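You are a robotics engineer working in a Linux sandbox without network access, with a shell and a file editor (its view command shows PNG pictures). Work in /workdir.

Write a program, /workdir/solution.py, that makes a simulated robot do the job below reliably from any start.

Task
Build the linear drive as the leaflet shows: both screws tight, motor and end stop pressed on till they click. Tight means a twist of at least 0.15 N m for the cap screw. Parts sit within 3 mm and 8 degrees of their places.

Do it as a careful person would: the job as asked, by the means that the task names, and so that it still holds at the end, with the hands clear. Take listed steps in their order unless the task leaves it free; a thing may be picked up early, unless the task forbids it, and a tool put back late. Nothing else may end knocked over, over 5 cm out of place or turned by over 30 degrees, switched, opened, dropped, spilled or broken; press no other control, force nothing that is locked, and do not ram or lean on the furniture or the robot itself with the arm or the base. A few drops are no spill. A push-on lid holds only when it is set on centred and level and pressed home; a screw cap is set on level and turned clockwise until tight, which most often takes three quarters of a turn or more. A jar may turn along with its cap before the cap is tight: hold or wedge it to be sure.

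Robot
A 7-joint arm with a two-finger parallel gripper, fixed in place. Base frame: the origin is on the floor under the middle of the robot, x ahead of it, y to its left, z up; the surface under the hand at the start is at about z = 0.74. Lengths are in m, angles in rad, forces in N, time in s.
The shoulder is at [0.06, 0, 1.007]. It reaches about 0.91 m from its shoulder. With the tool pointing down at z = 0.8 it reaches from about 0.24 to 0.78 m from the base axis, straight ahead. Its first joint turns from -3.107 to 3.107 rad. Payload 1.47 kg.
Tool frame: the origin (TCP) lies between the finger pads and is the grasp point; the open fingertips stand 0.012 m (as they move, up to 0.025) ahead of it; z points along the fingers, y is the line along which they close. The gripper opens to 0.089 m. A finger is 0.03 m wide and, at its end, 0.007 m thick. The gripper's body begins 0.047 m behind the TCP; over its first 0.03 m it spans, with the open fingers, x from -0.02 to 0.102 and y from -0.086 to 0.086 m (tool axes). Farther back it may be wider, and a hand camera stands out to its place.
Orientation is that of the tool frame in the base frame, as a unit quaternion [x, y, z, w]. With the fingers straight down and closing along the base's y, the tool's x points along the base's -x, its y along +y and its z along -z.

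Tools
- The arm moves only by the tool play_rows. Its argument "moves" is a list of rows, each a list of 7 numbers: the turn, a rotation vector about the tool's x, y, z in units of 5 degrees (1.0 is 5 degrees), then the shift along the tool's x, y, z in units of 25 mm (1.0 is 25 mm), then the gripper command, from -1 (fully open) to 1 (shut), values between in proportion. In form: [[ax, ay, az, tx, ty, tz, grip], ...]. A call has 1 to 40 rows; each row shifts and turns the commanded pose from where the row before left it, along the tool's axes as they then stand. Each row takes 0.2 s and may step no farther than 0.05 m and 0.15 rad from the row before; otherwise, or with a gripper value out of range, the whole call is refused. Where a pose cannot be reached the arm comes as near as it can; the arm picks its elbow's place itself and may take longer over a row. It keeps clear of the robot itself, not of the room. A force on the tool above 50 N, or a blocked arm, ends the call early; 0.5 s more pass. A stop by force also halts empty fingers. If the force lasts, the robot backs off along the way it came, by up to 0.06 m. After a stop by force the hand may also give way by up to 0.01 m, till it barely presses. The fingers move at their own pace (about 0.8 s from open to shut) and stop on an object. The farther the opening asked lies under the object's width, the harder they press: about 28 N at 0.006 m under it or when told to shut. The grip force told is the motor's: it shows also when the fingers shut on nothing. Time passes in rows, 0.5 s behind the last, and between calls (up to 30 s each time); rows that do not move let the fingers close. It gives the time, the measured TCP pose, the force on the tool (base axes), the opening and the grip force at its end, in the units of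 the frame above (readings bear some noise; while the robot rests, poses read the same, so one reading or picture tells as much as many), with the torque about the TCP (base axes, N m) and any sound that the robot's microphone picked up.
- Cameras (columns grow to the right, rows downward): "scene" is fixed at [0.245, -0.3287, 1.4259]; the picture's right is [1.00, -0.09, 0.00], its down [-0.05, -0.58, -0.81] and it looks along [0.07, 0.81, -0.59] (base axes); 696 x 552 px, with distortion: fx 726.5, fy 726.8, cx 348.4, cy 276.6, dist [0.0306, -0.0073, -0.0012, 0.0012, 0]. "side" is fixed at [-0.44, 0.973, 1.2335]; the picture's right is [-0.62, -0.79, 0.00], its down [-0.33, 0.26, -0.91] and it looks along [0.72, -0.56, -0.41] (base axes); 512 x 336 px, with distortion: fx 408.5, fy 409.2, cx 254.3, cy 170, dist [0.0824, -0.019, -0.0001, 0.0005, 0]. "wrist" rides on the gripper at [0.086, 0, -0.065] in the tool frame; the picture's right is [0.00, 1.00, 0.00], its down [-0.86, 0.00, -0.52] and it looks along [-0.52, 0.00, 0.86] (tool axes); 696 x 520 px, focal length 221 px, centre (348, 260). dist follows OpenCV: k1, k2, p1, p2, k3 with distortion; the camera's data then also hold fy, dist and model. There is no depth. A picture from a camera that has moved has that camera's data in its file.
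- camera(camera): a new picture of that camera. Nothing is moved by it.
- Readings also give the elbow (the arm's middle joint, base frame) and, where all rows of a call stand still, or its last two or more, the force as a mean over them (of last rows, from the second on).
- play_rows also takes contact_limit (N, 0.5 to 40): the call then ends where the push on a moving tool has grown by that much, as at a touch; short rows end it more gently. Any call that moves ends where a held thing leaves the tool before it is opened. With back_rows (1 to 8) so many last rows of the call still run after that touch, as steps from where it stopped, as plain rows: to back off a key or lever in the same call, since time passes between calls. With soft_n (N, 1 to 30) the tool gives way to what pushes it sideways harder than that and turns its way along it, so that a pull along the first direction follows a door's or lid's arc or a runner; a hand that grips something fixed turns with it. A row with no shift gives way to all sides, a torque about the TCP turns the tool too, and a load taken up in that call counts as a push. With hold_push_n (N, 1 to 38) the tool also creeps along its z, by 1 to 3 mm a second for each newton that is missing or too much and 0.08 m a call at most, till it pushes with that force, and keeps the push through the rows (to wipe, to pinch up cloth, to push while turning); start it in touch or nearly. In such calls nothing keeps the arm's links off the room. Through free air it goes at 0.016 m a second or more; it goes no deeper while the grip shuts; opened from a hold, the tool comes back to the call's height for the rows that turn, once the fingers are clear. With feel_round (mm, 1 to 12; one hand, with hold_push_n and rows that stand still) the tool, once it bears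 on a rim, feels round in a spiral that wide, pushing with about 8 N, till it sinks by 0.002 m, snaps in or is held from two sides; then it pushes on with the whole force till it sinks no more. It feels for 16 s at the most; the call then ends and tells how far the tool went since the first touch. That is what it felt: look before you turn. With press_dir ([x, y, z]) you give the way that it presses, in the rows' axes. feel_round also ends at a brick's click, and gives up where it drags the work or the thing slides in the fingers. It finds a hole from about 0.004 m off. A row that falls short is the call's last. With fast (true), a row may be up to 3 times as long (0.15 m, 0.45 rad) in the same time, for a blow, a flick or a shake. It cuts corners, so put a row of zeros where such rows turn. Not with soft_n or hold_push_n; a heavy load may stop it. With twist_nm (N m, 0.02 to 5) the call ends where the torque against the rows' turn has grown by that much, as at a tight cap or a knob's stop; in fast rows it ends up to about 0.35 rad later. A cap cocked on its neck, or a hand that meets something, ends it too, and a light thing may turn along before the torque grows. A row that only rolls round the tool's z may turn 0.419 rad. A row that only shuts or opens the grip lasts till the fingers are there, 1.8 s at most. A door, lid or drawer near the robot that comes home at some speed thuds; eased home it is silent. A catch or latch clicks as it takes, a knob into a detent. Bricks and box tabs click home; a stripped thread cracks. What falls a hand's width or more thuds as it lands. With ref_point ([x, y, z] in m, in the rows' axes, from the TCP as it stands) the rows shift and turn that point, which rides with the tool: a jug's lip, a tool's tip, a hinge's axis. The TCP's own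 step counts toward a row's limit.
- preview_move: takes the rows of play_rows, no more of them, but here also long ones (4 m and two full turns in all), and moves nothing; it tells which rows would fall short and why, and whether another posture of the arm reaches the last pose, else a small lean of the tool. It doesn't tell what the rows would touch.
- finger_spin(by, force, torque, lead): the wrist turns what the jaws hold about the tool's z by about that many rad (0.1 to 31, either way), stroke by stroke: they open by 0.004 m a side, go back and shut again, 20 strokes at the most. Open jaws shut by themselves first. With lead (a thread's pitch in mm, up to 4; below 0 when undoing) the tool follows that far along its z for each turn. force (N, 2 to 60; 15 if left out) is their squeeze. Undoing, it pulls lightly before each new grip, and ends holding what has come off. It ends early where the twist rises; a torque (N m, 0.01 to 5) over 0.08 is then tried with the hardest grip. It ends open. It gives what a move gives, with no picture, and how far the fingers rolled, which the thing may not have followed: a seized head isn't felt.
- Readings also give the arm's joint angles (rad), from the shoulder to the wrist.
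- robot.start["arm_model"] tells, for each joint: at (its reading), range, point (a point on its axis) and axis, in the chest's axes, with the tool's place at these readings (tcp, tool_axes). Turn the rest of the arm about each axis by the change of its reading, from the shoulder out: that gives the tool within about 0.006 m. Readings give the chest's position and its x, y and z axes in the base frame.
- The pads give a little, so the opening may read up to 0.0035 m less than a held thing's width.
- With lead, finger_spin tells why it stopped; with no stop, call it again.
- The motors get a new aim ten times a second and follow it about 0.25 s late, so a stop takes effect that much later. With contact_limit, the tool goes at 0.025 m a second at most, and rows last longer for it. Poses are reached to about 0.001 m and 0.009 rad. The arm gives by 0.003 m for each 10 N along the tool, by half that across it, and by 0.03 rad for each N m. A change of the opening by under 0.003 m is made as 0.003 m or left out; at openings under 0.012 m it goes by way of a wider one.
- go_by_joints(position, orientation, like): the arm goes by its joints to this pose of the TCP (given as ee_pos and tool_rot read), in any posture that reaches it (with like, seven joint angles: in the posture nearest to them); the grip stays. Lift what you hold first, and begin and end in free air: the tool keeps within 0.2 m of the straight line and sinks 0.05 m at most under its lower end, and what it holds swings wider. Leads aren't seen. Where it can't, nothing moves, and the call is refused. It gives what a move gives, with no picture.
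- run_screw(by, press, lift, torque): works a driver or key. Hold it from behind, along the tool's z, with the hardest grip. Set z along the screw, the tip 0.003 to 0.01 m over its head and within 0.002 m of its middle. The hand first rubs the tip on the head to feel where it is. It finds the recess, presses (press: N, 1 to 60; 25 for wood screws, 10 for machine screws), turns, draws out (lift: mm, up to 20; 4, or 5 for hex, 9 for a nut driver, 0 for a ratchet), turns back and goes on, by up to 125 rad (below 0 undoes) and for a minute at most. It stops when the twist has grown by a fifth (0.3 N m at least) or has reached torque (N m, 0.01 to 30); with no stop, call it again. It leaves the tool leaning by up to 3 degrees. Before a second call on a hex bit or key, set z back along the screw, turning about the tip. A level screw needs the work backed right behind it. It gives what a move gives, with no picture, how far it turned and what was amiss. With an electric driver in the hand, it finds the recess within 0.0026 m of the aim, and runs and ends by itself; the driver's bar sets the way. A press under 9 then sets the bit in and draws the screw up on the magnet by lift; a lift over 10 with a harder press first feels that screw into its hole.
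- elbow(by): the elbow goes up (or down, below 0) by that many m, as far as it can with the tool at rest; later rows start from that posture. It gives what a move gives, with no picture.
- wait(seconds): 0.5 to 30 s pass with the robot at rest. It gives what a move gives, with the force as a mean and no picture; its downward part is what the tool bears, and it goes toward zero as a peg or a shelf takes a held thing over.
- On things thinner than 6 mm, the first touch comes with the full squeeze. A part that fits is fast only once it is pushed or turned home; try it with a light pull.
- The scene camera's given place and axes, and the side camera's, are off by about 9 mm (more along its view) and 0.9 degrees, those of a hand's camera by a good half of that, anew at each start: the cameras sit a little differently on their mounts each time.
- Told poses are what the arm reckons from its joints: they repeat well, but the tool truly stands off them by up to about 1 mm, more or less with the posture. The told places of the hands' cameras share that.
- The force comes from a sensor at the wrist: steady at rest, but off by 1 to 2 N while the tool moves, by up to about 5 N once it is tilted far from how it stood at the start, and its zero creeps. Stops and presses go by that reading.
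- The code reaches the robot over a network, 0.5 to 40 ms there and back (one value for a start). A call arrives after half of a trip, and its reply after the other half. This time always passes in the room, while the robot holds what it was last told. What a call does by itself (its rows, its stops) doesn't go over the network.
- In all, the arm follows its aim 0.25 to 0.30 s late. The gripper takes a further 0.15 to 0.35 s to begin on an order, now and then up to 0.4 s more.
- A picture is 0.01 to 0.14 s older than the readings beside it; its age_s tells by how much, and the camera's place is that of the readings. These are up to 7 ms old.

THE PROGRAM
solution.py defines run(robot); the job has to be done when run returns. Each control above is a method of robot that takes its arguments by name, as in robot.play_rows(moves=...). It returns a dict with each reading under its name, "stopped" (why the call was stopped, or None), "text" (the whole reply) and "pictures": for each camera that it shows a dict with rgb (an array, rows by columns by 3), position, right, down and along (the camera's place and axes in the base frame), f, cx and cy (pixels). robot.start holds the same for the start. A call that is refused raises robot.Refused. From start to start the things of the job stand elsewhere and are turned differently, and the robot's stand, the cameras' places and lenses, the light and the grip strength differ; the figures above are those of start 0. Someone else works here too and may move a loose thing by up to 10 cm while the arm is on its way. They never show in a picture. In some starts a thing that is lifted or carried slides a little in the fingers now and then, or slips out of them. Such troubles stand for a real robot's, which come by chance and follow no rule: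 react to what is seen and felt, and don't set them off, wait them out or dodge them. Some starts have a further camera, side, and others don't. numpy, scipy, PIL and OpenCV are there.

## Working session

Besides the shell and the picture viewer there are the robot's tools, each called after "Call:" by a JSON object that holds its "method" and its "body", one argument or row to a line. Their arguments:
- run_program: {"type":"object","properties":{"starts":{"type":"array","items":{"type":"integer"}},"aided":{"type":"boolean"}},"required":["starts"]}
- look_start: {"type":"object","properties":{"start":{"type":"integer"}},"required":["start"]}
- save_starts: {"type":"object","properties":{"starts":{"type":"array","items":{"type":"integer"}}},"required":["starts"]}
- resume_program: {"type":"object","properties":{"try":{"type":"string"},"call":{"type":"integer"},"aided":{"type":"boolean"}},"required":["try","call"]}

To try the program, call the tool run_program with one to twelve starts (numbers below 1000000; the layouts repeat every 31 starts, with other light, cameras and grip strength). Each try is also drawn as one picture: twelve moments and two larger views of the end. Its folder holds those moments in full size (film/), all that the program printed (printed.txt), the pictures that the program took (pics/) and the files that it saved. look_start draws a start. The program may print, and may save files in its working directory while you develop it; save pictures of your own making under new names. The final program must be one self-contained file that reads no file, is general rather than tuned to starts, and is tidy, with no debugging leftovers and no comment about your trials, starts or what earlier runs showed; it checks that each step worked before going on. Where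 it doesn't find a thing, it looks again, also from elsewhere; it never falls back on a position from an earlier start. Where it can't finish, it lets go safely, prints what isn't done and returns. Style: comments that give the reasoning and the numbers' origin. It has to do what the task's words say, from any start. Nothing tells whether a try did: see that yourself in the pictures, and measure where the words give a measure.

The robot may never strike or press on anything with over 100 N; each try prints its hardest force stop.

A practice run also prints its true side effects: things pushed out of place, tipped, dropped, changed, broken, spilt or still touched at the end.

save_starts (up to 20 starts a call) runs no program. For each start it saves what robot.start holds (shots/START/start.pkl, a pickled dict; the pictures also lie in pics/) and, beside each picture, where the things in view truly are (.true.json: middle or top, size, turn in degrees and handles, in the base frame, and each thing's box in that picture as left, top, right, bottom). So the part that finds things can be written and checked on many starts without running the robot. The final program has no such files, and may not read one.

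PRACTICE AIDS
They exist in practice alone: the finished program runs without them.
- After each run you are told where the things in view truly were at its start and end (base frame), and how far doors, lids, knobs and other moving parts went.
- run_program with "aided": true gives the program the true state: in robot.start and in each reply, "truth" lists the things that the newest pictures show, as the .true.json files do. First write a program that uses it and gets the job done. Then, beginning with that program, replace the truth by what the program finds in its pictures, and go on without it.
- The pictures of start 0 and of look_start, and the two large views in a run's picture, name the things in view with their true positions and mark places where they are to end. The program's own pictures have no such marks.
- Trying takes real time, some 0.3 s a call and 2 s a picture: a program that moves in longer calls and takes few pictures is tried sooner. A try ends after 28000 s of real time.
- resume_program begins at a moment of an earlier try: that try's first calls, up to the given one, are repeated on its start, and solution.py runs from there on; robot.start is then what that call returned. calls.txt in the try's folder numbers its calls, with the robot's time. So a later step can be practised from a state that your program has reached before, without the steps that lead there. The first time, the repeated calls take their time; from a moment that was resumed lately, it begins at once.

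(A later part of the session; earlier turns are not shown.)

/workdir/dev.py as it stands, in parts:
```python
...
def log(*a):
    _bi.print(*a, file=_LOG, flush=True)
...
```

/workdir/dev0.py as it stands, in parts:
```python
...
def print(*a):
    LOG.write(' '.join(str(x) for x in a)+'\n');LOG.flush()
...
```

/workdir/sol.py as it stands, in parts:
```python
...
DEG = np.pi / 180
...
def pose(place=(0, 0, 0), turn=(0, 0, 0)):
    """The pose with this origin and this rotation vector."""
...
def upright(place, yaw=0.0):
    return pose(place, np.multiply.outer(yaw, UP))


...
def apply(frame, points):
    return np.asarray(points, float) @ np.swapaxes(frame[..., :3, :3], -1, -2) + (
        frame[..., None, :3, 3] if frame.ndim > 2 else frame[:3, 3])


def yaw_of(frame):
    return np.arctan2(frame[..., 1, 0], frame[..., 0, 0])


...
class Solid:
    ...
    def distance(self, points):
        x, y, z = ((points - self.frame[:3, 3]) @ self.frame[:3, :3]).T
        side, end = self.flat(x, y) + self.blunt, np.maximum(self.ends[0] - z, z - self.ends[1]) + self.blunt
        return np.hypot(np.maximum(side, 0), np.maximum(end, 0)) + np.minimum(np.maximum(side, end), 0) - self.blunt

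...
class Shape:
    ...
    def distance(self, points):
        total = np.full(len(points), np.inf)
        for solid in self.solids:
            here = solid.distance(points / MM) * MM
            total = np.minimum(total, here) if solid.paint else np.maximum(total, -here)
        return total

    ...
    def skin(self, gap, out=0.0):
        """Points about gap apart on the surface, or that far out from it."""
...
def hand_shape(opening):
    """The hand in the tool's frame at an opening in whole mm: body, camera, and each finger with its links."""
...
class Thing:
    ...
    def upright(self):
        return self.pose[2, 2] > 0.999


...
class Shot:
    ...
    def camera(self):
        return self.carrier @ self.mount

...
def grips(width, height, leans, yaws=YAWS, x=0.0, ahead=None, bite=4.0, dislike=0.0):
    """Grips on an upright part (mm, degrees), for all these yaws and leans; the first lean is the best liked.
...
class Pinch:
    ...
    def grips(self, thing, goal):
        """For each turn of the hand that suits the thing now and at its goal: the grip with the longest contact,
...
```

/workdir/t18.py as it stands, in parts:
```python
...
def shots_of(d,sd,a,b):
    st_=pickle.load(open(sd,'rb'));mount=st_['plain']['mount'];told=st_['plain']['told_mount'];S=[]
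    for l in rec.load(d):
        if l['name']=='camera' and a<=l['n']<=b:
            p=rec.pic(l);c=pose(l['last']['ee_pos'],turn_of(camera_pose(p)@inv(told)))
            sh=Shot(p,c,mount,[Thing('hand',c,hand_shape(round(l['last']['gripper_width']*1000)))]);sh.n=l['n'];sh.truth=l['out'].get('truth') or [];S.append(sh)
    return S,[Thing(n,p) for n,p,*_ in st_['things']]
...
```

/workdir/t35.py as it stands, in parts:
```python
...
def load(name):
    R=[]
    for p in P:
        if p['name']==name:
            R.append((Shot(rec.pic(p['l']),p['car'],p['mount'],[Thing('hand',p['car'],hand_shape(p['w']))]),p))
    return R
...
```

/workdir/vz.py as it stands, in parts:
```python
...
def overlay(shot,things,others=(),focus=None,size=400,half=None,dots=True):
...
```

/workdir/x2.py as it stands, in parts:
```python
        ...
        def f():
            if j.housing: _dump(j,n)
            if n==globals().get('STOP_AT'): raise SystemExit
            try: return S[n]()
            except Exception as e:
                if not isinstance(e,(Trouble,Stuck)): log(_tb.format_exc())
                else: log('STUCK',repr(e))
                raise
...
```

```bash
cd /workdir && python lg.py 038 | awk '/^== /{p=($2!~/160|166|172/)} p' | cut -c1-150 | head -150
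```

```text
== 038_start161
   closely orange bearing 1.31 [0.2895 0.1519 0.746 ]
209 353s INSTALL spindle
   !! 218 372s pick Trouble('the spindle is not where it was')
   218 372s LOOK AGAIN spindle [ 0.5899 -0.1595  0.835 ] lastfit 0.49 98 (-0.1 0.5 0.0|0 tilt 0/0)
   closely spindle 1.15 [ 0.5902 -0.1595  0.8334]
   230 387s found spindle [ 0.5901 -0.1595  0.835 ] (0.1 0.5 -0.0|0 tilt 0/0)
    291 493s inserted h -0.6 lean -0 guide (-0.0 -0.1 -0.1|0 tilt 0/0) calls 61
303 509s INSTALL cover
    326 560s hold err (-0.8 0.0 -0.1|1 tilt 2/3) SLID [0.539  0.     1.7931] 2.2
    337 577s hold err (-0.2 -0.1 0.5|1 tilt 1/1) SLID [-0.3769 -0.     -0.8553] -1.4
    366 606s hold err (-0.2 -0.3 -0.5|1 tilt 3/3) SLID [-0.6262  0.     -0.8462] -2.6
    403 643s hold err (-0.1 -1.3 -0.5|0 tilt 2/3) SLID [ 0.6967 -0.      0.8522] 2.6
   !! 411 651s insert Trouble("the cover won't go home")
  PUT ASIDE cover
    417 690s hold err (0.7 -0.4 0.1|-1 tilt 2/2) SLID [ 0.4435 -0.      0.9983] 1.7
    427 703s inserted h 0.2 lean -3 guide (-0.1 0.3 -0.1|-0 tilt 0/0) calls 124
   431 708s LOOK AGAIN cover [0.45   0.3193 0.7479] lastfit 0.74 237 (0.0 -0.7 -0.1|-0 tilt 0/0)
   closely cover 1.71 [0.4498 0.3196 0.7477]
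   444 727s found cover [0.4498 0.3196 0.7477] (-0.2 -0.4 -0.3|0 tilt 0/0)
502 850s INSTALL screw
    522 887s hold err (-1.3 1.1 0.1|0 tilt 0/0) SLID [0.3874 0.     1.4491] -0.0
532 899s INSTALL key
    592 1001s hold err (-0.8 0.4 -0.2|0 tilt 1/0) SLID [ 0.0205 -0.      3.7499] 0.0
   !! 593 1005s tighten Trouble('the key has slid in the fingers or misses the screw, which is not tight')
  PUT ASIDE key
   606 1029s LOOK AGAIN key [ 0.4945 -0.2546  0.798 ] lastfit 0.76 278 (0.5 1.4 -0.0|0 tilt 0/2)
   closely key 1.47 [ 0.4921 -0.2557  0.7972]
   624 1051s found key [ 0.4932 -0.2551  0.798 ] (-0.8 0.9 -0.0|0 tilt 1/2)
     673 1155s tight (-0.6 0.4 0.5|0 tilt 0/0)
    719 1236s hold err (-0.6 1.0 0.2|1 tilt 0/1) SLID [0.0192 0.     4.25  ] 0.0
   !! 720 1240s tighten Trouble('the key has slid in the fingers or misses the screw, which is not tight')
  PUT ASIDE key
   739 1276s LOOK AGAIN key [ 0.4949 -0.2543  0.7983] lastfit 0.83 298 (0.9 0.7 0.3|0 tilt 0/0)
   closely key 1.49 [ 0.4941 -0.255   0.798 ]
   756 1296s found key [ 0.4942 -0.2547  0.798 ] (0.2 0.3 -0.0|0 tilt 0/0)
    794 1373s hold err (-0.4 -0.2 -0.6|1 tilt 0/0) SLID [0.0004 0.     4.25  ] 0.0
   !! 795 1377s tighten Trouble('the key has slid in the fingers or misses the screw, which is not tight')
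  PUT ASIDE key
   815 1410s LOOK AGAIN key [ 0.4948 -0.255   0.798 ] lastfit 0.84 295 (-0.2 -2.0 -0.0|0 tilt 0/3)
   closely key 1.54 [ 0.4943 -0.2528  0.7974]
   833 1431s found key [ 0.4935 -0.2526  0.798 ] (-1.5 0.4 -0.0|0 tilt 2/3)
     870 1516s tight (0.5 -0.1 0.5|0 tilt 0/0)
892 1558s INSTALL orange bearing
   FORCED orange aside
    patted (-1.2 0.0 0.0|0 tilt 0/0)
992 1743s INSTALL half nut
   !! REFUSED go_by_joints [ 0.464 -0.05   0.931] [-0.46 -0.21  0.06  2.46 -2.37 -0.36 -1.05] from [0.045, -0.49, 0.009, 2.838, -1.576, 0.634, -0.394]
    seam 5.5 [4.0, -176.0] housing -90
    seam -2.0 [-1.0, 179.0] housing -90
1123 1963s INSTALL end stop
END 1151 2005.0 cpu 668 MB 293
== 038_start162
   closely screw 1.47 [0.4088 0.4672 0.7464]
225 365s INSTALL spindle
    243 394s hold err (-2.1 -0.0 0.3|0 tilt 0/1)
   !! 331 488s insert Trouble("the spindle won't go home")
  PUT ASIDE spindle
    336 508s hold err (-2.1 0.3 0.6|0 tilt 0/0)
    346 523s inserted h 0.3 lean 0 guide (-0.3 0.1 -0.1|0 tilt 0/0) calls 121
   350 528s LOOK AGAIN spindle [0.4591 0.4463 0.8353] lastfit 0.93 343 (0.1 0.3 0.3|0 tilt 0/0)
   closely spindle 1.20 [0.459 0.446 0.835]
   363 544s found spindle [0.4591 0.446  0.835 ] (0.1 -0.0 -0.0|0 tilt 0/0)
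   !! 472 688s insert Trouble("the spindle won't go home")
  PUT ASIDE spindle
    487 724s inserted h 0.1 lean 1 guide (-0.3 0.2 -0.1|-0 tilt 0/0) calls 124
   491 728s LOOK AGAIN spindle [0.4588 0.4467 0.8351] lastfit 0.93 255 (-1.2 1.7 0.1|0 tilt 0/0)
   closely spindle 1.17 [0.4595 0.4457 0.8352]
   504 744s found spindle [0.4594 0.4458 0.835 ] (-0.6 0.8 -0.0|0 tilt 0/0)
    550 826s inserted h -0.5 lean 0 guide (0.0 0.3 -0.1|0 tilt 0/0) calls 46
562 840s INSTALL cover
  SHIFT cover
660 1014s INSTALL screw
  SHIFT screw
   697 1092s LOOK AGAIN screw [0.5319 0.1775 0.7461] lastfit 0.44 53 (-0.1 -0.5 1.1|0 tilt 76/75)
   closely screw 1.66 [0.5316 0.1781 0.7465]
   710 1107s found screw [0.5316 0.1781 0.7465] (-0.4 0.1 1.5|0 tilt 76/75)
  SHIFT screw
   738 1156s LOOK AGAIN screw [0.5319 0.1779 0.7502] lastfit 0.75 59 (-0.1 0.9 0.2|0 tilt 0/0)
   closely screw 1.77 [0.5324 0.1774 0.7505]
   750 1169s found screw [0.5324 0.1774 0.7505] (0.4 0.4 0.5|0 tilt 0/0)
     872 1378s tight (-0.2 1.3 0.5|0 tilt 0/0)
     952 1520s tight (-1.1 -0.1 0.5|0 tilt 0/0)
976 1557s INSTALL orange bearing
    patted (-0.3 0.3 0.0|0 tilt 0/0)
1083 1736s INSTALL half nut
    seam 1.5 [47.0, -133.0] housing -45
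1206 1926s INSTALL end stop
END 1238 1974.3 cpu 591 MB 296
== 038_start163
   closely motor 1.20 [0.4432 0.3597 0.778 ]
   closely screw 1.23 [0.4523 0.1205 0.7505]
228 420s INSTALL spindle
   262 474s LOOK AGAIN spindle [0.3606 0.4591 0.842 ] lastfit 0.42 207 (-0.4 -1.9 -0.0|0 tilt 0/1)
   closely spindle 1.00 [0.3608 0.4601 0.8414]
   274 488s found spindle [0.3608 0.4601 0.8414] (-0.2 -0.9 -0.6|0 tilt 0/1)
     482 848s tight (-1.0 -0.6 0.5|0 tilt 0/0)
     564 989s tight (0.2 0.6 0.5|0 tilt 0/0)
594 1033s INSTALL orange bearing
   !! 604 1050s pick Trouble('the fingers did not close on the orange bearing')
   604 1050s LOOK AGAIN orange bearing [0.1291 0.429  0.746 ] lastfit 0.69 266 (0.1 -1.0 0.0|0 tilt 0/0)
   closely orange bearing 0.05 [0.094  0.4109 0.776 ]
   closely orange bearing 1.55 [0.0597 0.433  0.746 ]
   637 1095s found orange bearing [0.0597 0.433  0.746 ] (-0.3 -0.0 0.0|0 tilt 0/0)
    patted (1.2 -1.5 0.0|0 tilt 0/0)
747 1311s INSTALL half nut
  SHIFT half nut
  747 1311s pick half nut [0.4884 0.3174 0.753 ] w 15 lean -45 cost 6.9
   !! 762 1337s pick Trouble('the fingers did not close on the half nut')
   762 1337s LOOK AGAIN half nut [0.4885 0.3178 0.753 ] lastfit 0.87 97 (0.5 -0.2 0.0|1 tilt 0/0)
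   closely half nut 1.85 [0.4877 0.323  0.753 ]
   776 1355s found half nut [0.4877 0.323  0.753 ] (-0.3 -1.0 0.0|1 tilt 0/0)
  SHIFT half nut
    795 1400s hold err (0.9 0.0 -0.7|12 tilt 0/2)
    seam 2.5 [46.0, -134.0] housing -45
939 1609s INSTALL end stop
END 979 1661.6 cpu 480 MB 299
== 038_start164
85 138s INSTALL black bearing
    STRAYED gear (72.7 -36.1 0.5|2 tilt 0/0)
   !! 92 157s pick Trouble('the gear has been moved')
   92 157s LOOK AGAIN gear [0.0887 0.6239 0.7515] lastfit 0.76 250 (72.7 -36.1 0.5|2 tilt 0/0)
   closely gear 1.77 [0.0156 0.6595 0.7515]
   115 186s found gear [0.0156 0.6595 0.7515] (-0.4 -0.5 0.5|0 tilt 0/0)
189 322s INSTALL pinion
    237 389s inserted h -0.0 lean 0 guide (-0.1 -0.7 -0.1|0 tilt 0/0) calls 48
293 468s INSTALL cover
  293 468s pick cover [0.1918 0.7287 0.7477] w 45 lean 0 cost 4.2
     498 834s tight (-1.2 0.6 0.5|0 tilt 0/0)
     591 1005s tight (-0.7 0.7 0.5|0 tilt 0/0)
618 1044s INSTALL orange bearing
    patted (-0.4 -1.7 -4.0|0 tilt 0/2)
689 1175s INSTALL half nut
    710 1207s hold err (-2.5 -1.5 -0.9|-1 tilt 0/0)
721 1227s INSTALL half nut
    seam -1.0 [45.0, -135.0] housing -46
763 1302s INSTALL carriage
    782 1328s hold err (-3.0 1.6 4.9|2 tilt 3/21) SLID [-1.4236 -0.     -5.3043] 3.1
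    788 1336s hold err (-1.2 1.0 3.6|1 tilt 1/13) SLID [1.2206 0.     0.8604] 0.6
    791 1340s hold err (0.1 -0.0 1.4|0 tilt 2/7) SLID [2.1932 0.     0.8538] 1.7
   FORCED no press in fingers
852 1437s INSTALL end stop
END 888 1486.6 cpu 391 MB 297
== 038_start165
   closely screw 1.48 [0.423  0.1885 0.7505]
   closely screw 1.50 [0.3498 0.2077 0.7505]
261 418s INSTALL cover
  SHIFT cover
    306 546s hold err (0.1 -0.6 -0.7|0 tilt 2/2) SLID [0.3726 0.     0.8829] 1.4
     464 810s tight (-0.1 0.4 0.5|0 tilt 0/0)
```

```bash
cd /workdir && python lg.py 038 | awk '/^== /{p=($2~/170|171|172/)} p' | grep -v "closely\|PUT ASIDE\|inserted" | cut -c1-135 | head -130; for s in 160 164 170; do grep -A12 "FORCED no press" runs/038_start$s/log.txt | grep "press\|click\|!!" | cut -c1-150; done; grep -h RUB runs/038*/log.txt
```

```text
== 038_start170
259 415s INSTALL cover
    280 456s hold err (0.4 -1.2 -0.3|-0 tilt 3/3) SLID [0.7282 0.     2.0149] 2.8
347 569s INSTALL key
    385 624s hold err (-0.0 -0.1 -0.1|0 tilt 0/0) SLID [0.0019 0.     2.5   ] -0.0
   !! 386 628s tighten Trouble('the key has slid in the fingers or misses the screw, which is not tight')
   400 651s LOOK AGAIN key [0.5296 0.2409 0.7981] lastfit 0.79 288 (-0.4 -0.1 0.1|-0 tilt 0/0)
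   418 672s found key [0.5296 0.2415 0.798 ] (-0.4 0.5 -0.0|1 tilt 1/0)
     497 840s tight (-0.3 -0.6 0.5|0 tilt 0/0)
    544 924s hold err (-0.2 -0.7 0.5|-1 tilt 0/1) SLID [0.0021 0.     2.    ] -0.0
   !! 545 927s tighten Trouble('the key has slid in the fingers or misses the screw, which is not tight')
   564 964s LOOK AGAIN key [0.5302 0.2414 0.7983] lastfit 0.81 294 (0.2 0.4 0.3|-0 tilt 0/0)
   582 985s found key [0.5298 0.241  0.798 ] (-0.2 -0.0 -0.0|0 tilt 0/0)
     642 1110s tight (-0.4 -0.2 0.5|0 tilt 0/0)
    649 1126s hold err (-0.6 -0.2 -0.4|0 tilt 0/1) SLID [-0.0095 -0.      3.25  ] -0.0
662 1146s INSTALL orange bearing
    patted (0.2 -0.5 0.0|0 tilt 0/0)
754 1317s INSTALL half nut
    seam 0.5 [-136.0, 44.0] housing -46
802 1398s INSTALL carriage
   FORCED no press in fingers
871 1504s INSTALL end stop
END 902 1550.7 cpu 437 MB 297
== 038_start171
350 576s INSTALL key
    412 678s hold err (-0.3 -0.2 1.0|0 tilt 0/0) SLID [-0.0124  0.      2.25  ] -0.0
   !! 413 682s tighten Trouble('the key has slid in the fingers or misses the screw, which is not tight')
   428 707s LOOK AGAIN key [0.5659 0.2752 0.7986] lastfit 0.80 281 (-0.1 0.2 0.6|0 tilt 0/0)
   441 723s found key [0.5655 0.2755 0.798 ] (-0.5 0.5 -0.0|0 tilt 0/0)
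     485 825s tight (-0.4 0.3 0.5|0 tilt 0/0)
    512 873s hold err (0.2 -0.7 -0.3|-0 tilt 1/0) SLID [-0.0289  0.      1.9998] -0.0
   !! 513 877s tighten Trouble('the key has slid in the fingers or misses the screw, which is not tight')
   532 913s LOOK AGAIN key [0.5662 0.2752 0.7983] lastfit 0.84 302 (1.2 -1.8 0.3|-0 tilt 0/0)
   544 927s found key [0.5654 0.2759 0.798 ] (0.4 -1.1 -0.0|-0 tilt 1/0)
    578 1005s hold err (0.1 -0.7 0.3|-0 tilt 1/1) SLID [-0.0169  0.      3.75  ] -0.0
   !! 579 1009s tighten Trouble('the key has slid in the fingers or misses the screw, which is not tight')
    585 1021s hold err (-4.3 4.6 0.6|-0 tilt 0/6) SLID [0.0316 0.     6.7499] 0.0
    587 1023s hold err (-3.9 4.7 0.1|-0 tilt 0/6)
    591 1026s hold err (-4.0 4.1 0.2|-0 tilt 0/6)
    595 1030s hold err (-4.1 3.9 -0.1|-1 tilt 0/6)
    602 1036s hold err (-3.9 4.6 0.1|-0 tilt 0/6)
    609 1043s hold err (-3.7 4.2 -0.1|-0 tilt 0/7)
    616 1049s hold err (-3.6 4.6 -0.1|-0 tilt 0/6)
    620 1053s hold err (-4.3 4.7 0.1|-1 tilt 0/6)
    627 1060s hold err (-3.9 4.3 -0.3|-1 tilt 0/7)
   634 1073s LOOK AGAIN key [0.5756 0.2672 0.8006] lastfit 0.82 300 (-4.4 4.2 2.6|-1 tilt 0/7)
   647 1088s found key [0.5703 0.2715 0.7977] (-9.7 8.5 -0.3|-0 tilt 6/7)
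  SHIFT key
    667 1142s hold err (-4.7 5.7 0.7|-0 tilt 0/13) SLID [ 0.9618 -0.     -2.3076] -0.0
    675 1153s hold err (-6.6 7.5 -0.4|-0 tilt 0/18)
    STRAYED end stop (3.9 -31.3 0.0|0 tilt 0/0)
   685 1166s LOOK AGAIN end stop [0.4929 0.3557 0.749 ] lastfit 0.27 49 (3.9 -31.3 0.0|0 tilt 0/0)
   704 1185s found end stop [0.4896 0.3869 0.749 ] (0.6 -0.1 0.0|0 tilt 0/0)
   704 1185s LOOK AGAIN key [0.5648 0.2786 0.7899] lastfit 0.81 358 (118.8 -12.4 40.9|-10 tilt 0/90)
   724 1222s found key [0.4461 0.2904 0.7488] (0.1 -0.6 -0.2|-1 tilt 90/90)
  SHIFT key
  724 1222s pick key [0.4461 0.2904 0.7488] w 76 lean 30 cost 8.3
   754 1288s LOOK AGAIN key [0.5666 0.2758 0.7976] lastfit 0.84 107 (1.6 0.8 -0.4|-0 tilt 0/0)
   768 1306s found key [0.5657 0.275  0.798 ] (0.7 0.0 -0.0|0 tilt 0/0)
    790 1362s hold err (-0.2 -0.1 -0.0|0 tilt 0/0) SLID [ 0.0417 -0.      5.9999] 0.0
   !! 790 1362s tighten Trouble('the key has slid in the fingers or misses the screw, which is not tight')
   813 1403s LOOK AGAIN key [0.5651 0.2763 0.7983] lastfit 0.76 300 (0.1 0.3 0.3|-0 tilt 0/0)
   825 1416s found key [0.5654 0.2759 0.798 ] (0.4 -0.1 -0.0|-0 tilt 1/0)
    885 1531s hold err (-0.1 -0.3 0.5|0 tilt 0/1) SLID [-0.0015  0.      2.75  ] -0.0
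   !! 886 1535s tighten Trouble('the key has slid in the fingers or misses the screw, which is not tight')
   !! 888 1544s travel Trouble('a part has slipped out of the fingers')
   889 1545s LOOK AGAIN key [0.3419 0.4094 0.8491] lastfit 0.78 303 (-2.1 -84.6 -9.9|77 tilt 0/1)
   909 1567s found key [0.3953 0.2464 0.7489] (0.3 -0.6 -0.1|-0 tilt 90/90)
  SHIFT key
   941 1633s LOOK AGAIN key [0.5668 0.2755 0.7983] lastfit 0.91 252 (0.8 -0.5 0.3|-0 tilt 0/0)
   953 1647s found key [0.566  0.2753 0.798 ] (0.0 -0.7 -0.0|-0 tilt 0/0)
     989 1726s tight (0.0 -0.1 0.5|0 tilt 0/0)
1013 1762s INSTALL orange bearing
   FORCED orange aside
    patted (0.3 -0.2 0.0|0 tilt 0/0)
1093 1899s INSTALL half nut
   !! 1113 1935s travel Trouble('a part has slipped out of the fingers')
   1114 1936s LOOK AGAIN half nut [0.3698 0.4144 0.8528] lastfit 0.20 70 (51.8 90.4 99.8|-116 tilt 39/0)
   1134 1960s found half nut [0.2378 0.2966 0.7476] (-0.2 0.6 0.6|-7 tilt 89/90)
1161 2027s INSTALL half nut
  SHIFT half nut
   1191 2074s LOOK AGAIN half nut [0.2133 0.4817 0.7536] lastfit 0.49 80 (0.3 -0.3 0.6|1 tilt 1/0)
   1204 2090s found half nut [0.2135 0.4816 0.753 ] (0.5 -0.4 0.0|-0 tilt 0/0)
    seam -2.5 [44.0, -136.0] housing -45
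1315 2286s INSTALL end stop
END 1346 2331.3 cpu 738 MB 299
== 038_start172
112 213s INSTALL gear
   !! 126 240s travel Trouble('a part has slipped out of the fingers')
   127 242s LOOK AGAIN gear [0.4596 0.3435 0.7769] lastfit 0.84 167 (76.6 -147.5 24.9|0 tilt 0/0)
   150 275s found gear [0.431  0.415  0.7515] (1.0 -0.0 0.5|-0 tilt 0/0)
264 469s INSTALL cover
  SHIFT cover
   !! 270 504s pick Trouble('the cover is not where it was')
   270 504s LOOK AGAIN cover [0.6346 0.5459 0.7477] lastfit 0.09 305 (59.6 -14.1 -0.3|-0 tilt 0/0)
   280 518s found cover [0.5754 0.5593 0.7477] (0.4 -0.7 -0.3|-0 tilt 0/0)
  SHIFT cover
   !! 292 567s pick Trouble('a part has slipped out of the fingers')
   293 569s LOOK AGAIN cover [0.5755 0.5588 0.7672] lastfit 0.46 300 (0.5 -1.2 19.2|-1 tilt 0/0)
   307 589s found cover [0.5762 0.5597 0.7477] (1.2 -0.3 -0.3|-0 tilt 0/0)
  SHIFT cover
362 704s INSTALL screw
   !! 379 729s travel Trouble('a part has slipped out of the fingers')
   380 731s LOOK AGAIN screw [0.592  0.1375 0.8135] lastfit 0.66 55 (-54.0 19.5 63.5|0 tilt 0/0)
   414 785s found screw [0.6293 0.092  0.7468] (0.3 -1.0 1.8|0 tilt 74/75)
445 832s INSTALL screw
  SHIFT screw
   478 896s LOOK AGAIN screw [ 0.5121 -0.2208  0.7519] lastfit 0.20 35 (1.1 -0.8 1.9|0 tilt 1/0)
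   491 910s found screw [ 0.5109 -0.2209  0.7505] (-0.1 -0.9 0.5|0 tilt 0/0)
525 966s INSTALL key
    581 1047s hold err (0.1 -0.8 0.5|-1 tilt 1/1) SLID [-0.0026  0.      2.5   ] -0.0
   !! 582 1050s tighten Trouble('the key has slid in the fingers or misses the screw, which is not tight')
   595 1072s LOOK AGAIN key [ 0.4954 -0.0561  0.7987] lastfit 0.84 319 (0.4 -0.1 0.7|0 tilt 0/0)
   608 1087s found key [ 0.4949 -0.0558  0.798 ] (-0.1 0.2 -0.0|-0 tilt 0/0)
    624 1130s hold err (0.3 -0.9 -0.2|0 tilt 0/0) SLID [0.0252 0.     4.2499] 0.0
   !! 624 1130s tighten Trouble('the key has slid in the fingers or misses the screw, which is not tight')
   !! 627 1137s travel Trouble('a part has slipped out of the fingers')
   628 1138s LOOK AGAIN key [0.5453 0.0449 0.85  ] lastfit 0.84 315 (-21.7 -98.1 -32.0|-11 tilt 0/0)
   647 1161s found key [0.435  0.0911 0.7937] (20.0 -7.9 7.7|0 tilt 171/138)
  SHIFT key
   !! 660 1202s pick Trouble('the fingers did not close on the key')
   660 1202s LOOK AGAIN key [0.435  0.0911 0.7937] lastfit 0.41 134 (20.0 -7.9 7.7|0 tilt 171/138)
   673 1217s found key [0.4148 0.0984 0.7876] (-0.2 -0.6 1.6|-0 tilt 138/138)
  SHIFT key
    689 1261s hold err (-1.5 -0.6 -2.7|1 tilt 90/90) SLID [-0.8232  0.      3.144 ] 0.0
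   699 1274s LOOK AGAIN key [ 0.4906 -0.2409  0.7462] lastfit 0.35 88 (-1.4 0.1 -2.8|2 tilt 90/90)
   711 1289s found key [ 0.4923 -0.2421  0.7491] (0.3 -1.1 0.1|0 tilt 90/90)
  SHIFT key
  711 1289s pick key [ 0.4923 -0.2421  0.7491] w 76 lean 30 cost 5.3
   !! 727 1335s travel Trouble('a part has slipped out of the fingers')
   FORCED no press in fingers
      press 30 [ 2.1  3.5 -0.6] [-5.22 -5.36 26.26] None None
      press 36 [0.1 1.4 0.4] [-6.14 -7.01 35.73] None None
      press 1 [-1.8 -4.1 -0.1] [-1.39 -0.33  5.83] None None
      press 30 [ 1.4  2.1 -1.6] [-6.55 -8.91 26.34] snap None
      press 1 [-1.3 -2.3  0.4] [-0.76  0.16  4.49] None None
    click ['snap']
   FORCED no press in fingers
      press 30 [ 1.2  1.2 -1.7] [-6.82 -7.89 26.48] snap None
      press 1 [-0.8 -1.3  0.2] [-0.06  0.6   4.31] None None
    click ['snap']
```

```bash
cd /workdir && cat vz.py | head -70; cat t18.py | head -20; cat t24.py
```

```text
import numpy as np,cv2,pickle,rec,mont,st
from sol import *
np.set_printoptions(precision=3,suppress=True,linewidth=200)
MOUNT = pose((0.086, 0, -0.065), turn_of(np.array([[0, -0.8557, -0.5174], [1, 0, 0], [0, -0.5174, 0.8557]])))
NAMES={'small black ball bearing':'black bearing','white gear wheel':'gear','brass pinion':'pinion','short threaded spindle':'spindle','blue housing cover':'cover','large orange ball bearing':'orange bearing','red buffer ring':'ring','bronze half nut':'half nut','green nut carriage':'carriage','cap screw':'screw','yellow end stop':'end stop','black motor':'motor','gear housing':'housing','tee handled hex key':'key'}
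def true_things(T):
    out=[]
    for t in T:
        n=NAMES.get(t['name'])
        if not n: continue
        p=upright([*t['centre'][:2],t['foot_top_z'][0]],np.radians(t['yaw']))
        if n=='housing': p=p@pose([0,0,-.005])
        if n=='half nut': p=p@pose([-.0075,0,0])
        out.append(Thing(n,p));out[-1].t=t
    return out
def mkshot(p,rd,mount=MOUNT):
    R=np.c_[p['right'],p['down'],p['along']]@MOUNT[:3,:3].T
    c=pose(rd['ee_pos'],turn_of(R))
    return Shot(p,c,mount,[Thing('hand',c,hand_shape(round(rd['gripper_width']*1000)))])
def survey(s,mount=MOUNT,tag=None,run='021'): return [mkshot(rec.pic(l),l['last'],mount) for l in rec.shots(f'{run}_start{s}',tag)]
def oldmount(s):
    c=np.load(f'cal{s}.npy');return pose([.0862,0,-.0644],turn_of(MOUNT))@pose(c[:3],c[3:])
def geoshots(mount): 
    out=[]
    for l in pickle.load(open('geo.pkl','rb')): s=mkshot(l['pic'],l['rd'],mount);s.tag=l['tag'];out.append(s)
    return out
def overlay(shot,things,others=(),focus=None,size=400,half=None,dots=True):
    f=focus or things[0]
    c=shot.project(f.middle);h=half or np.abs(shot.project(apply(f.pose,np.vstack(f.shape.hulls)))-c).max()*1.2+3
    k=size/(2*h);A=np.array([[k,0,size/2-k*c[0]],[0,k,size/2-k*c[1]]])
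    im=cv2.warpAffine(np.uint8(np.clip(255*(shot.image[...,::-1]/255)**.7,0,255)),A,(size,size),flags=cv2.INTER_CUBIC)
    if dots:
      for t in things:
        e=Edges(shot,t,[o for o in list(others)+list(things) if o is not t])
        for u in e.lay(t.pose)[0]@A[:,:2].T+A[:,2]: cv2.circle(im,(round(u[0]*4),round(u[1]*4)),4,(255,0,255),-1,cv2.LINE_AA,2)
    return im
def best(shots,t,n,others=()):
    sc=[]
    for s in shots:
        e=Edges(s,t,others);p=s.project(t.middle)
        sc.append(len(e.points)/max(norm(s.camera[:3,3]-t.middle),.12)**1.5*(((p>25)&(p<s.bounds-25)).all()))
    return [shots[i] for i in np.argsort(sc)[::-1][:n]]
def fixed(p):
    return Shot(p,pose(p['position'],turn_of(np.c_[p['right'],p['down'],p['along']])),np.eye(4))
def true_H(TT):
    for n,off in (('housing',(0,0,0)),('spindle',(.16,.06,.005)),('key',(.255,-.035,.004))):
        for t in TT:
            if t.name==n: return t.pose@pose(-np.array(off))
pal=np.array([(120,160,120),(70,100,70),(255,255,255),(130,130,130),(0,0,0),(30,50,30),(255,0,0),(255,150,100),(0,255,0),(0,0,255),(0,128,255),(0,255,255),(0,110,160),(0,70,100),(255,0,255),(200,150,200)],np.uint8)
import json,glob
def run_start(d):
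    L=rec.load(d);s=dict(L[0]['out']);s['pictures']={}
    for f in glob.glob(f'/workdir/runs/{d}/pics/000_*.json'):
        p=json.load(open(f));p['rgb']=cv2.imread(f[:-4]+'png')[...,::-1].copy();s['pictures'][f.split('_')[-1][:-5]]=p
    return s,L
def run_shots(d,a=0,b=10**6,mount=None):
    """shots of a run between calls a and b, with truth"""
    s,L=run_start(d);T=pose(s['ee_pos'],Rotation.from_quat(s['tool_rot']).as_rotvec());told=inv(T)@camera_pose(s['pictures']['wrist']);out=[]
    if mount is None:
        mount=told
        for l in open(f'/workdir/runs/{d}/log.txt'):
            if 'mount [' in l:
                v=np.array(l.split('mount')[1].replace('[',' ').replace(']',' ').split(),float);mount=told@pose(v[:3]*MM,v[3:]*DEG)
    for l in L:
        if l['name']=='camera' and a<=l['n']<=b:
            p=rec.pic(l);c=pose(l['last']['ee_pos'],turn_of(camera_pose(p)@inv(told)))
            sh=Shot(p,c,mount,[Thing('hand',c,hand_shape(round(l['last']['gripper_width']*1000)))]);sh.n=l['n'];sh.truth=l['out'].get('truth') or [];out.append(sh)
    return out
def all_truth(shots): return true_things(list({(t['name'],tuple(t['centre'])):t for s in shots for t in s.truth}.values()))
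def labelled(shot,t,size=200,half=45):
# tune key shape
from vz import *
import sol,itertools
def shots_of(d,sd,a,b):
    st_=pickle.load(open(sd,'rb'));mount=st_['plain']['mount'];told=st_['plain']['told_mount'];S=[]
    for l in rec.load(d):
        if l['name']=='camera' and a<=l['n']<=b:
            p=rec.pic(l);c=pose(l['last']['ee_pos'],turn_of(camera_pose(p)@inv(told)))
            sh=Shot(p,c,mount,[Thing('hand',c,hand_shape(round(l['last']['gripper_width']*1000)))]);sh.n=l['n'];sh.truth=l['out'].get('truth') or [];S.append(sh)
    return S,[Thing(n,p) for n,p,*_ in st_['things']]
if __name__=='__main__':
  S,TH=shots_of('031_start96','runs/030_start96/state_346.pkl',0,392)
  key=[t for t in TH if t.name=='key'][0];others=[t for t in TH if t is not key]
  hold=np.array([[-1,-.0068,.0019,-.0003],[-.0068,1,-.0005,-.0001],[-.0019,-.0005,-1,.1145],[0,0,0,1]])
  def test(shape):
    out=[]
    for grp in ([S[0]],S[1:4],[S[4]]):
        k=Thing('key',key.pose,shape);out.append(fit(k,grp,others,2*MM)[0]);out.append(((k.middle-key.middle)*1e3)[:2].round(1))
    k=Thing('key',S[6].carrier@hold,shape);pv=S[6].carrier@pose((0,0,.015));out.append(fit(k,[S[6]],others,free=(0,0,1,0,1,0),pivot=pv)[0]);out.append(((inv(S[6].carrier)@k.pose)[:3,3]*1e3).round(1))
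    return ' '.join('%.2f'%o if np.isscalar(o) else str(o) for o in out)
from mock import *
rng=np.random.default_rng(int(sys.argv[1]))
name=sys.argv[2];tilts=eval(sys.argv[3])
for k in range(int(sys.argv[4])):
    n=int(rng.integers(31));j=world(n)
    t=[x for x in j.things if x.name==name][0]
    for _ in range(200):
        p=apply(j.housing.pose,(rng.uniform(-.35,.35),rng.uniform(-.22,.15),0))
        if distance(j.others(t),p[None]+UP*.003,.2)[0]>t.shape.size/2+.015 and .3<norm(p[:2]-j.arm.pivots[0][:2])<.72: break
    yaw=rng.uniform(0,6.28);tl=rng.choice(tilts)+rng.normal()*1.5
    t.pose=pose(p)@upright((0,0,0),yaw)@pose(turn=(0,tl*DEG,0))@pose(-t.shape.middle);t.pose=shifted(t.pose,UP*(TABLE-t.bottom))
    t0=time.time();out=[]
    sol.print=lambda *a:out.append('['+a[0][14:]+']')
    try:
        for i in range(5):
            j.shift(t);out.append('%.0f'%(tilt_of(t.pose)/DEG))
            if t in j.strayed: j.look_again(t)
            if tilt_of(t.pose)<.1: break
    except (Trouble,Stuck) as e: out.append(str(e))
    print(n,'r %.2f'%norm(p[:2]-j.arm.pivots[0][:2]),'yaw rel %4.0f'%(wrap(yaw-j.arm.bearing(p))/DEG),'tilt %.0f'%tl,j.out,out,'%.0fs'%(time.time()-t0),flush=True)
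```

```bash
cd /workdir && cat > t42.py <<'E'
from t18 import *
import glob
def sd(d): return sorted(glob.glob(f'runs/{d}/state_*.pkl'),key=lambda f:int(f.split('_')[-1][:-4]))[-1]
S,TH=shots_of('038_start160',sd('038_start160'),896,915);t=Thing('half nut',pose((.224,.3758,.74)))
A=[overlay(s,[t],size=300,half=40,dots=False) for s in S[:3]]
print([x for x in S[0].truth if 'half' in x['name']])
S,TH=shots_of('038_start166',sd('038_start166'),328,342);t=Thing('screw',pose((.595,.607,.735)))
B=[overlay(s,[t],size=300,half=25,dots=False) for s in S[:3]]
print([x for x in S[0].truth if 'screw' in x['name']],[s.camera[:3,3] for s in S])
cv2.imwrite('v/a.png',np.vstack([np.hstack(A),np.hstack(B)]))
E
python t42.py
```

```text
[{'name': 'bronze half nut', 'centre': [0.223, 0.376, 0.747], 'size': [0.015, 0.03, 0.026], 'yaw': 170.0, 'tilt': 90, 'foot_top_z': [0.74, 0.755]}, {'name': 'bronze half nut', 'centre': [0.336, 0.504, 0.831], 'size': [0.015, 0.03, 0.026], 'yaw': 41.0, 'tilt': 0, 'foot_top_z': [0.818, 0.844]}]
[{'name': 'cap screw', 'centre': [0.595, 0.607, 0.745], 'size': [0.013, 0.013, 0.021], 'yaw': 76.0, 'tilt': 75, 'foot_top_z': [0.735, 0.756]}, {'name': 'cap screw', 'centre': [0.67, 0.329, 0.746], 'size': [0.013, 0.013, 0.021], 'yaw': -14.0, 'tilt': 89, 'foot_top_z': [0.738, 0.754]}] [array([0.587, 0.585, 0.996]), array([0.582, 0.587, 0.996]), array([0.592, 0.605, 0.91 ]), array([0.593, 0.605, 0.909]), array([0.592, 0.605, 0.91 ])]
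```

View /workdir/v/a.png

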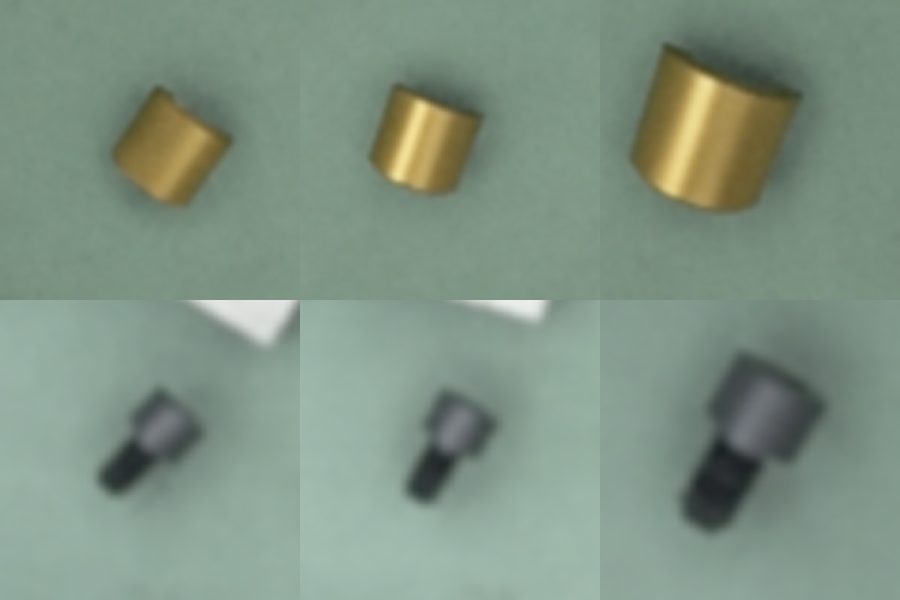

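```bash
cd /workdir && cat > t43.py <<'E'
import glob,re,collections
C=collections.defaultdict(list)
for f in sorted(glob.glob('runs/03[5-8]_*/log.txt')):
    sl=0
    for l in open(f):
        if 'slipped' in l and '!!' in l: sl=1
        m=re.search(r'found ([a-z ]+) \[(.*?)\].*tilt (\d+)/(\d+)',l)
        if m and sl: C[m.group(1)].append('%s(z%d)'%(m.group(4),float(m.group(2).split()[2])*1000-740));sl=0
for k,v in C.items(): print(k,*v)
print('key slides')
for f in sorted(glob.glob('runs/03[5-8]_*/log.txt')):
    t=open(f).read()
    if 'INSTALL key' not in t: continue
    t=t.split('INSTALL key')[1].split('STEP')[0];o=[];last=None
    for l in t.split('\n'):
        if 'pick key' in l: o.append('\n      |'+l.split(' w ')[1].split()[0]);last=None
        if 'hold err' in l:
            tl=l.split('tilt ')[1].split(')')[0].split('/')[1]
            if 'SLID' in l: o.append('S%.1f/%s'%(float(l.split('[')[1].split(']')[0].split()[2]),tl))
            elif tl!=last and tl!='None' and int(tl)>1: o.append('t'+tl)
            else: o.append('.')
            last=tl
        if 'slipped' in l and '!!' in l: o.append('OUT')
        if ' tight ' in l: o.append('T')
    s=''.join(x if x=='.' else ' '+x+' ' for x in o)
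    if 'S' in s or 'OUT' in s: print(f.split('/')[1],s.replace('\n      ',''))
E
python t43.py
```

```text
carriage 0(z16) 0(z16)
screw 0(z15) 75(z6) 75(z6)
key 90(z11) 98(z16) 0(z58) 3(z57) 90(z8) 138(z53) 90(z8)
black bearing 0(z5)
cover 4(z58) 15(z26) 0(z7)
pinion 0(z12)
motor 90(z18) 90(z18) 98(z23) 90(z18) 0(z38)
orange bearing 0(z6)
ring 0(z5)
gear 0(z11) 0(z11)
half nut 90(z8) 90(z7) 90(z7)
key slides
035_start113  |18 .......... T  S5.2/1 .... S2.5/2 .. t3  S2.8/4  t2 .......... t3  t2 .
035_start115  |18 .... S7.9/2  t8  t7 . t8  t7 ..... t8 .. t7 
035_start117  |18 ......... T ........ S3.8/0 . T  OUT  |76  t91  |76  t90  |76  t90  |76  t90  |76  t90  |76 . |18 .
036_start105  |18 ....... S5.5/0 . |18  OUT  |76  t98  |76 . |18  S6.5/0 . |18 .. T ......... T .
036_start113  |18 ... S3.0/0 . |18 ...... T ...... S3.5/1 . |18 ... T .
036_start115  |18  OUT  |18 ......... T ........ S-1.0/0  T .
036_start117  |18  S6.0/0 . |18 .. S6.2/1 . |18 ........ T ......... T .
036_start122  |18 ......... T ..... S6.0/0 . |18 .... T .
036_start123  |18 .... S5.2/1 . |18  OUT  |18  S6.8/0 . |18 ... S6.2/0 . |18 .. T  S4.2/0 . |18 ... S2.2/2 . |18 ... S6.5/1 . |18 .... T .
036_start126  |18 ....... S6.2/1 . |18  S4.5/0 . |18 .. T  S5.2/0 . |18 ...... S2.2/1 . |18 ... S6.2/0 . |18 .. T  S3.2/0 
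038_start160  |18 .... t2 . t2  S2.5/2  S5.5/3  |18  S7.0/0 .. |18 .. T .......... T .
038_start161  |18 ..... S3.7/0 . |18 .... T .... S4.2/1 . |18 .. S4.2/0 . |18 ... T .
038_start170  |18 .. S2.5/0 . |18 ........ T .... S2.0/1 . |18 ...... T  S3.2/1 
038_start171  |18 ..... S2.2/0 . |18 .... T .. S2.0/0 . |18 .. S3.8/1  S6.7/6 .... t7  t6 . t7  |18  S-2.3/13  t18  |76 . |18  S6.0/0 . |18 .... S2.8/1  OUT  |76 . |18 ... T .
038_start172  |18 .... S2.5/1 . |18  S4.2/0  OUT  |6  |6  S3.1/90  |76  OUT  |76 . |18 ...... T .. S4.2/1  |18 ... S3.0/0 . |18  S4.5/1 . |18 .... S6.8/0 . |18 .. T .
```

```bash
cd /workdir && cat > t44.py <<'E'
from vz import *
sp=Thing('spindle',pose((-.02,0,.752)))
pts=hand_shape(18).skin(.002)
for h in (86,84,82,80,78,76):
    g=grips(18,h,(0,),(0,)).tools[0];r=[]
    for yaw in range(0,360,5):
        T=upright((-.0573,-.0369,.7955),yaw*DEG)@g
        r.append(distance([sp],apply(T,pts),.03).min())
    print(h,'%.1f'%(min(r)*1e3))
E
python t44.py; sed -n '/INSTALL spindle/,/PUT ASIDE/p' runs/038_start162/log.txt | cut -c1-100 | head -30; cat > t45.py <<'E'
from vz import *
import sys
d,a,b,name=sys.argv[1],int(sys.argv[2]),int(sys.argv[3]),sys.argv[4]
for l in rec.load(d):
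    if a<=l['n']<=b:
        o=l['out']
        if l['name']=='camera': print('   cam',[(t['name'][:12],t['centre'],t['yaw'],t['tilt']) for t in o['truth'] if any(k in t['name'] for k in name.split(','))]);continue
        if len(sys.argv)>5 and not o['stopped']: continue
        print('  ',l['n'],{k:v for k,v in l['kw'].items() if k not in('moves','like','position','orientation')},len(l['kw'].get('moves',[])),o['ee_pos'],'yaw %.0f'%(yaw_of(pose(turn=Rotation.from_quat(o['tool_rot']).as_rotvec()))/DEG),o['ft_force'],o.get('heard') or '',(o['stopped'] or '')[:18])
E
python t45.py 038_start162 243 331 "spindle,gear wh,black ball" s | cut -c1-200
```

```text
86 5.5
84 4.4
82 3.4
80 2.2
78 1.2
76 0.4
225 365s INSTALL spindle
  225 365s pick spindle [0.4594 0.4459 0.835 ] w 16 lean 0 cost 0.0
   picked w 0.0155 F 28 err (-1.8 0.7 0.0|0 tilt 0/0) share 0.58
    243 394s hold err (-2.1 -0.0 0.3|0 tilt 0/1) 
    254 407s hold err (-1.4 0.4 -0.4|0 tilt 0/0) 
    261 414s hold err (-1.5 0.4 -0.2|0 tilt 0/1) 
    264 416s hold err (-0.3 0.4 0.6|0 tilt 0/1) 
    271 423s hold err (-0.4 0.3 0.2|0 tilt 0/1) 
    274 426s hold err (-0.1 0.2 -0.0|0 tilt 0/1) 
    281 433s hold err (0.1 0.5 0.4|0 tilt 0/2) 
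    288 441s hold err (0.3 0.5 0.4|0 tilt 0/2) 
    295 449s hold err (0.3 0.5 -0.3|0 tilt 0/2) 
    302 457s hold err (0.5 -0.4 -0.2|0 tilt 0/2) 
    309 465s hold err (0.3 1.1 -0.3|0 tilt 0/2) 
    316 474s hold err (0.0 0.6 -0.4|0 tilt 0/2) 
    323 481s hold err (0.1 0.5 -0.2|0 tilt 0/2) 
    330 487s hold err (0.6 0.8 -0.3|0 tilt 0/2) 
   !! 331 488s insert Trouble("the spindle won't go home")
  PUT ASIDE spindle
   cam [('small black ', [0.29, 0.53, 0.756], 13.0, 0), ('white gear w', [0.29, 0.532, 0.773], -102.0, 0), ('short thread', [0.292, 0.531, 0.897], -36.0, 1)]
   253 {'contact_limit': 5} 24 [0.2899, 0.5305, 0.9372] yaw -171 [-0.4, 0.3, -1.8]  stopped in row 13:
   cam [('small black ', [0.29, 0.53, 0.756], 13.0, 0), ('white gear w', [0.291, 0.53, 0.773], -99.0, 0), ('short thread', [0.291, 0.53, 0.861], -36.0, 0)]
   260 {'contact_limit': 5} 17 [0.2897, 0.5305, 0.9384] yaw -165 [-0.1, 0.6, -1.2]  stopped in row 5: 
   cam [('small black ', [0.29, 0.53, 0.756], 13.0, 0), ('white gear w', [0.29, 0.53, 0.773], -98.0, 0), ('short thread', [0.291, 0.53, 0.862], -30.0, 1)]
   263 {'contact_limit': 5} 16 [0.29, 0.5306, 0.9382] yaw -165 [0.1, 0.6, -1.4]  stopped in row 5: 
   cam [('small black ', [0.29, 0.53, 0.756], 13.0, 0), ('white gear w', [0.29, 0.53, 0.773], -98.0, 0), ('short thread', [0.29, 0.53, 0.861], -30.0, 1)]
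   270 {'contact_limit': 5} 17 [0.2898, 0.5305, 0.9388] yaw -159 [0.0, 0.5, -1.4]  stopped in row 4: 
   cam [('small black ', [0.29, 0.53, 0.756], 13.0, 0), ('white gear w', [0.289, 0.529, 0.773], -97.0, 0), ('short thread', [0.29, 0.53, 0.862], -24.0, 1)]
   273 {'contact_limit': 5} 17 [0.2901, 0.5304, 0.9386] yaw -159 [0.3, 0.7, -1.5]  stopped in row 5: 
   cam [('small black ', [0.29, 0.53, 0.756], 13.0, 0), ('white gear w', [0.289, 0.529, 0.773], -97.0, 0), ('short thread', [0.29, 0.53, 0.862], -24.0, 1)]
   280 {'contact_limit': 5} 16 [0.2903, 0.5307, 0.939] yaw -153 [-0.2, 0.5, -1.3]  stopped in row 5: 
   cam [('small black ', [0.29, 0.53, 0.756], 13.0, 0), ('white gear w', [0.289, 0.529, 0.773], -96.0, 0), ('short thread', [0.29, 0.53, 0.862], -18.0, 2)]
   287 {'contact_limit': 5} 17 [0.2901, 0.5306, 0.939] yaw 171 [-0.2, 0.1, -1.5]  stopped in row 5: 
   cam [('small black ', [0.29, 0.53, 0.756], 13.0, 0), ('white gear w', [0.287, 0.53, 0.773], -96.0, 0), ('short thread', [0.289, 0.53, 0.862], -54.0, 2)]
   294 {'contact_limit': 5} 17 [0.2904, 0.5306, 0.9393] yaw -147 [-0.3, 0.7, -1.1]  stopped in row 5: 
   cam [('small black ', [0.29, 0.53, 0.756], 13.0, 0), ('white gear w', [0.288, 0.529, 0.773], -94.0, 0), ('short thread', [0.29, 0.53, 0.863], -12.0, 2)]
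   301 {'contact_limit': 5} 17 [0.2899, 0.5304, 0.9394] yaw 165 [-0.3, 0.3, -1.1]  stopped in row 5: 
   cam [('small black ', [0.29, 0.53, 0.756], 13.0, 0), ('white gear w', [0.287, 0.531, 0.773], -93.0, 0), ('short thread', [0.289, 0.531, 0.863], -60.0, 2)]
   308 {'contact_limit': 5} 17 [0.2899, 0.5312, 0.9393] yaw -140 [-0.2, 0.7, -1.0]  stopped in row 5: 
   cam [('small black ', [0.29, 0.53, 0.756], 13.0, 0), ('white gear w', [0.287, 0.529, 0.773], -93.0, 0), ('short thread', [0.289, 0.53, 0.863], -6.0, 2)]
   315 {'contact_limit': 5} 17 [0.2906, 0.5305, 0.9282] yaw -167 [0.0, 0.4, -0.9]  stopped in row 11:
   cam [('small black ', [0.29, 0.53, 0.756], 13.0, 0), ('white gear w', [0.287, 0.53, 0.773], -92.0, 0), ('short thread', [0.29, 0.53, 0.852], -33.0, 2)]
   322 {'contact_limit': 5} 11 [0.2903, 0.5297, 0.9284] yaw -173 [-0.4, 0.5, -1.1]  stopped in row 5: 
   cam [('small black ', [0.29, 0.53, 0.756], 13.0, 0), ('white gear w', [0.287, 0.529, 0.773], -96.0, 0), ('short thread', [0.29, 0.529, 0.852], -39.0, 2)]
   329 {'contact_limit': 5} 12 [0.2899, 0.5303, 0.9283] yaw -162 [-0.1, 0.6, -1.2]  stopped in row 5: 
   cam [('small black ', [0.29, 0.53, 0.756], 13.0, 0), ('white gear w', [0.287, 0.528, 0.773], -89.0, 0), ('short thread', [0.289, 0.529, 0.852], -27.0, 2)]
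```

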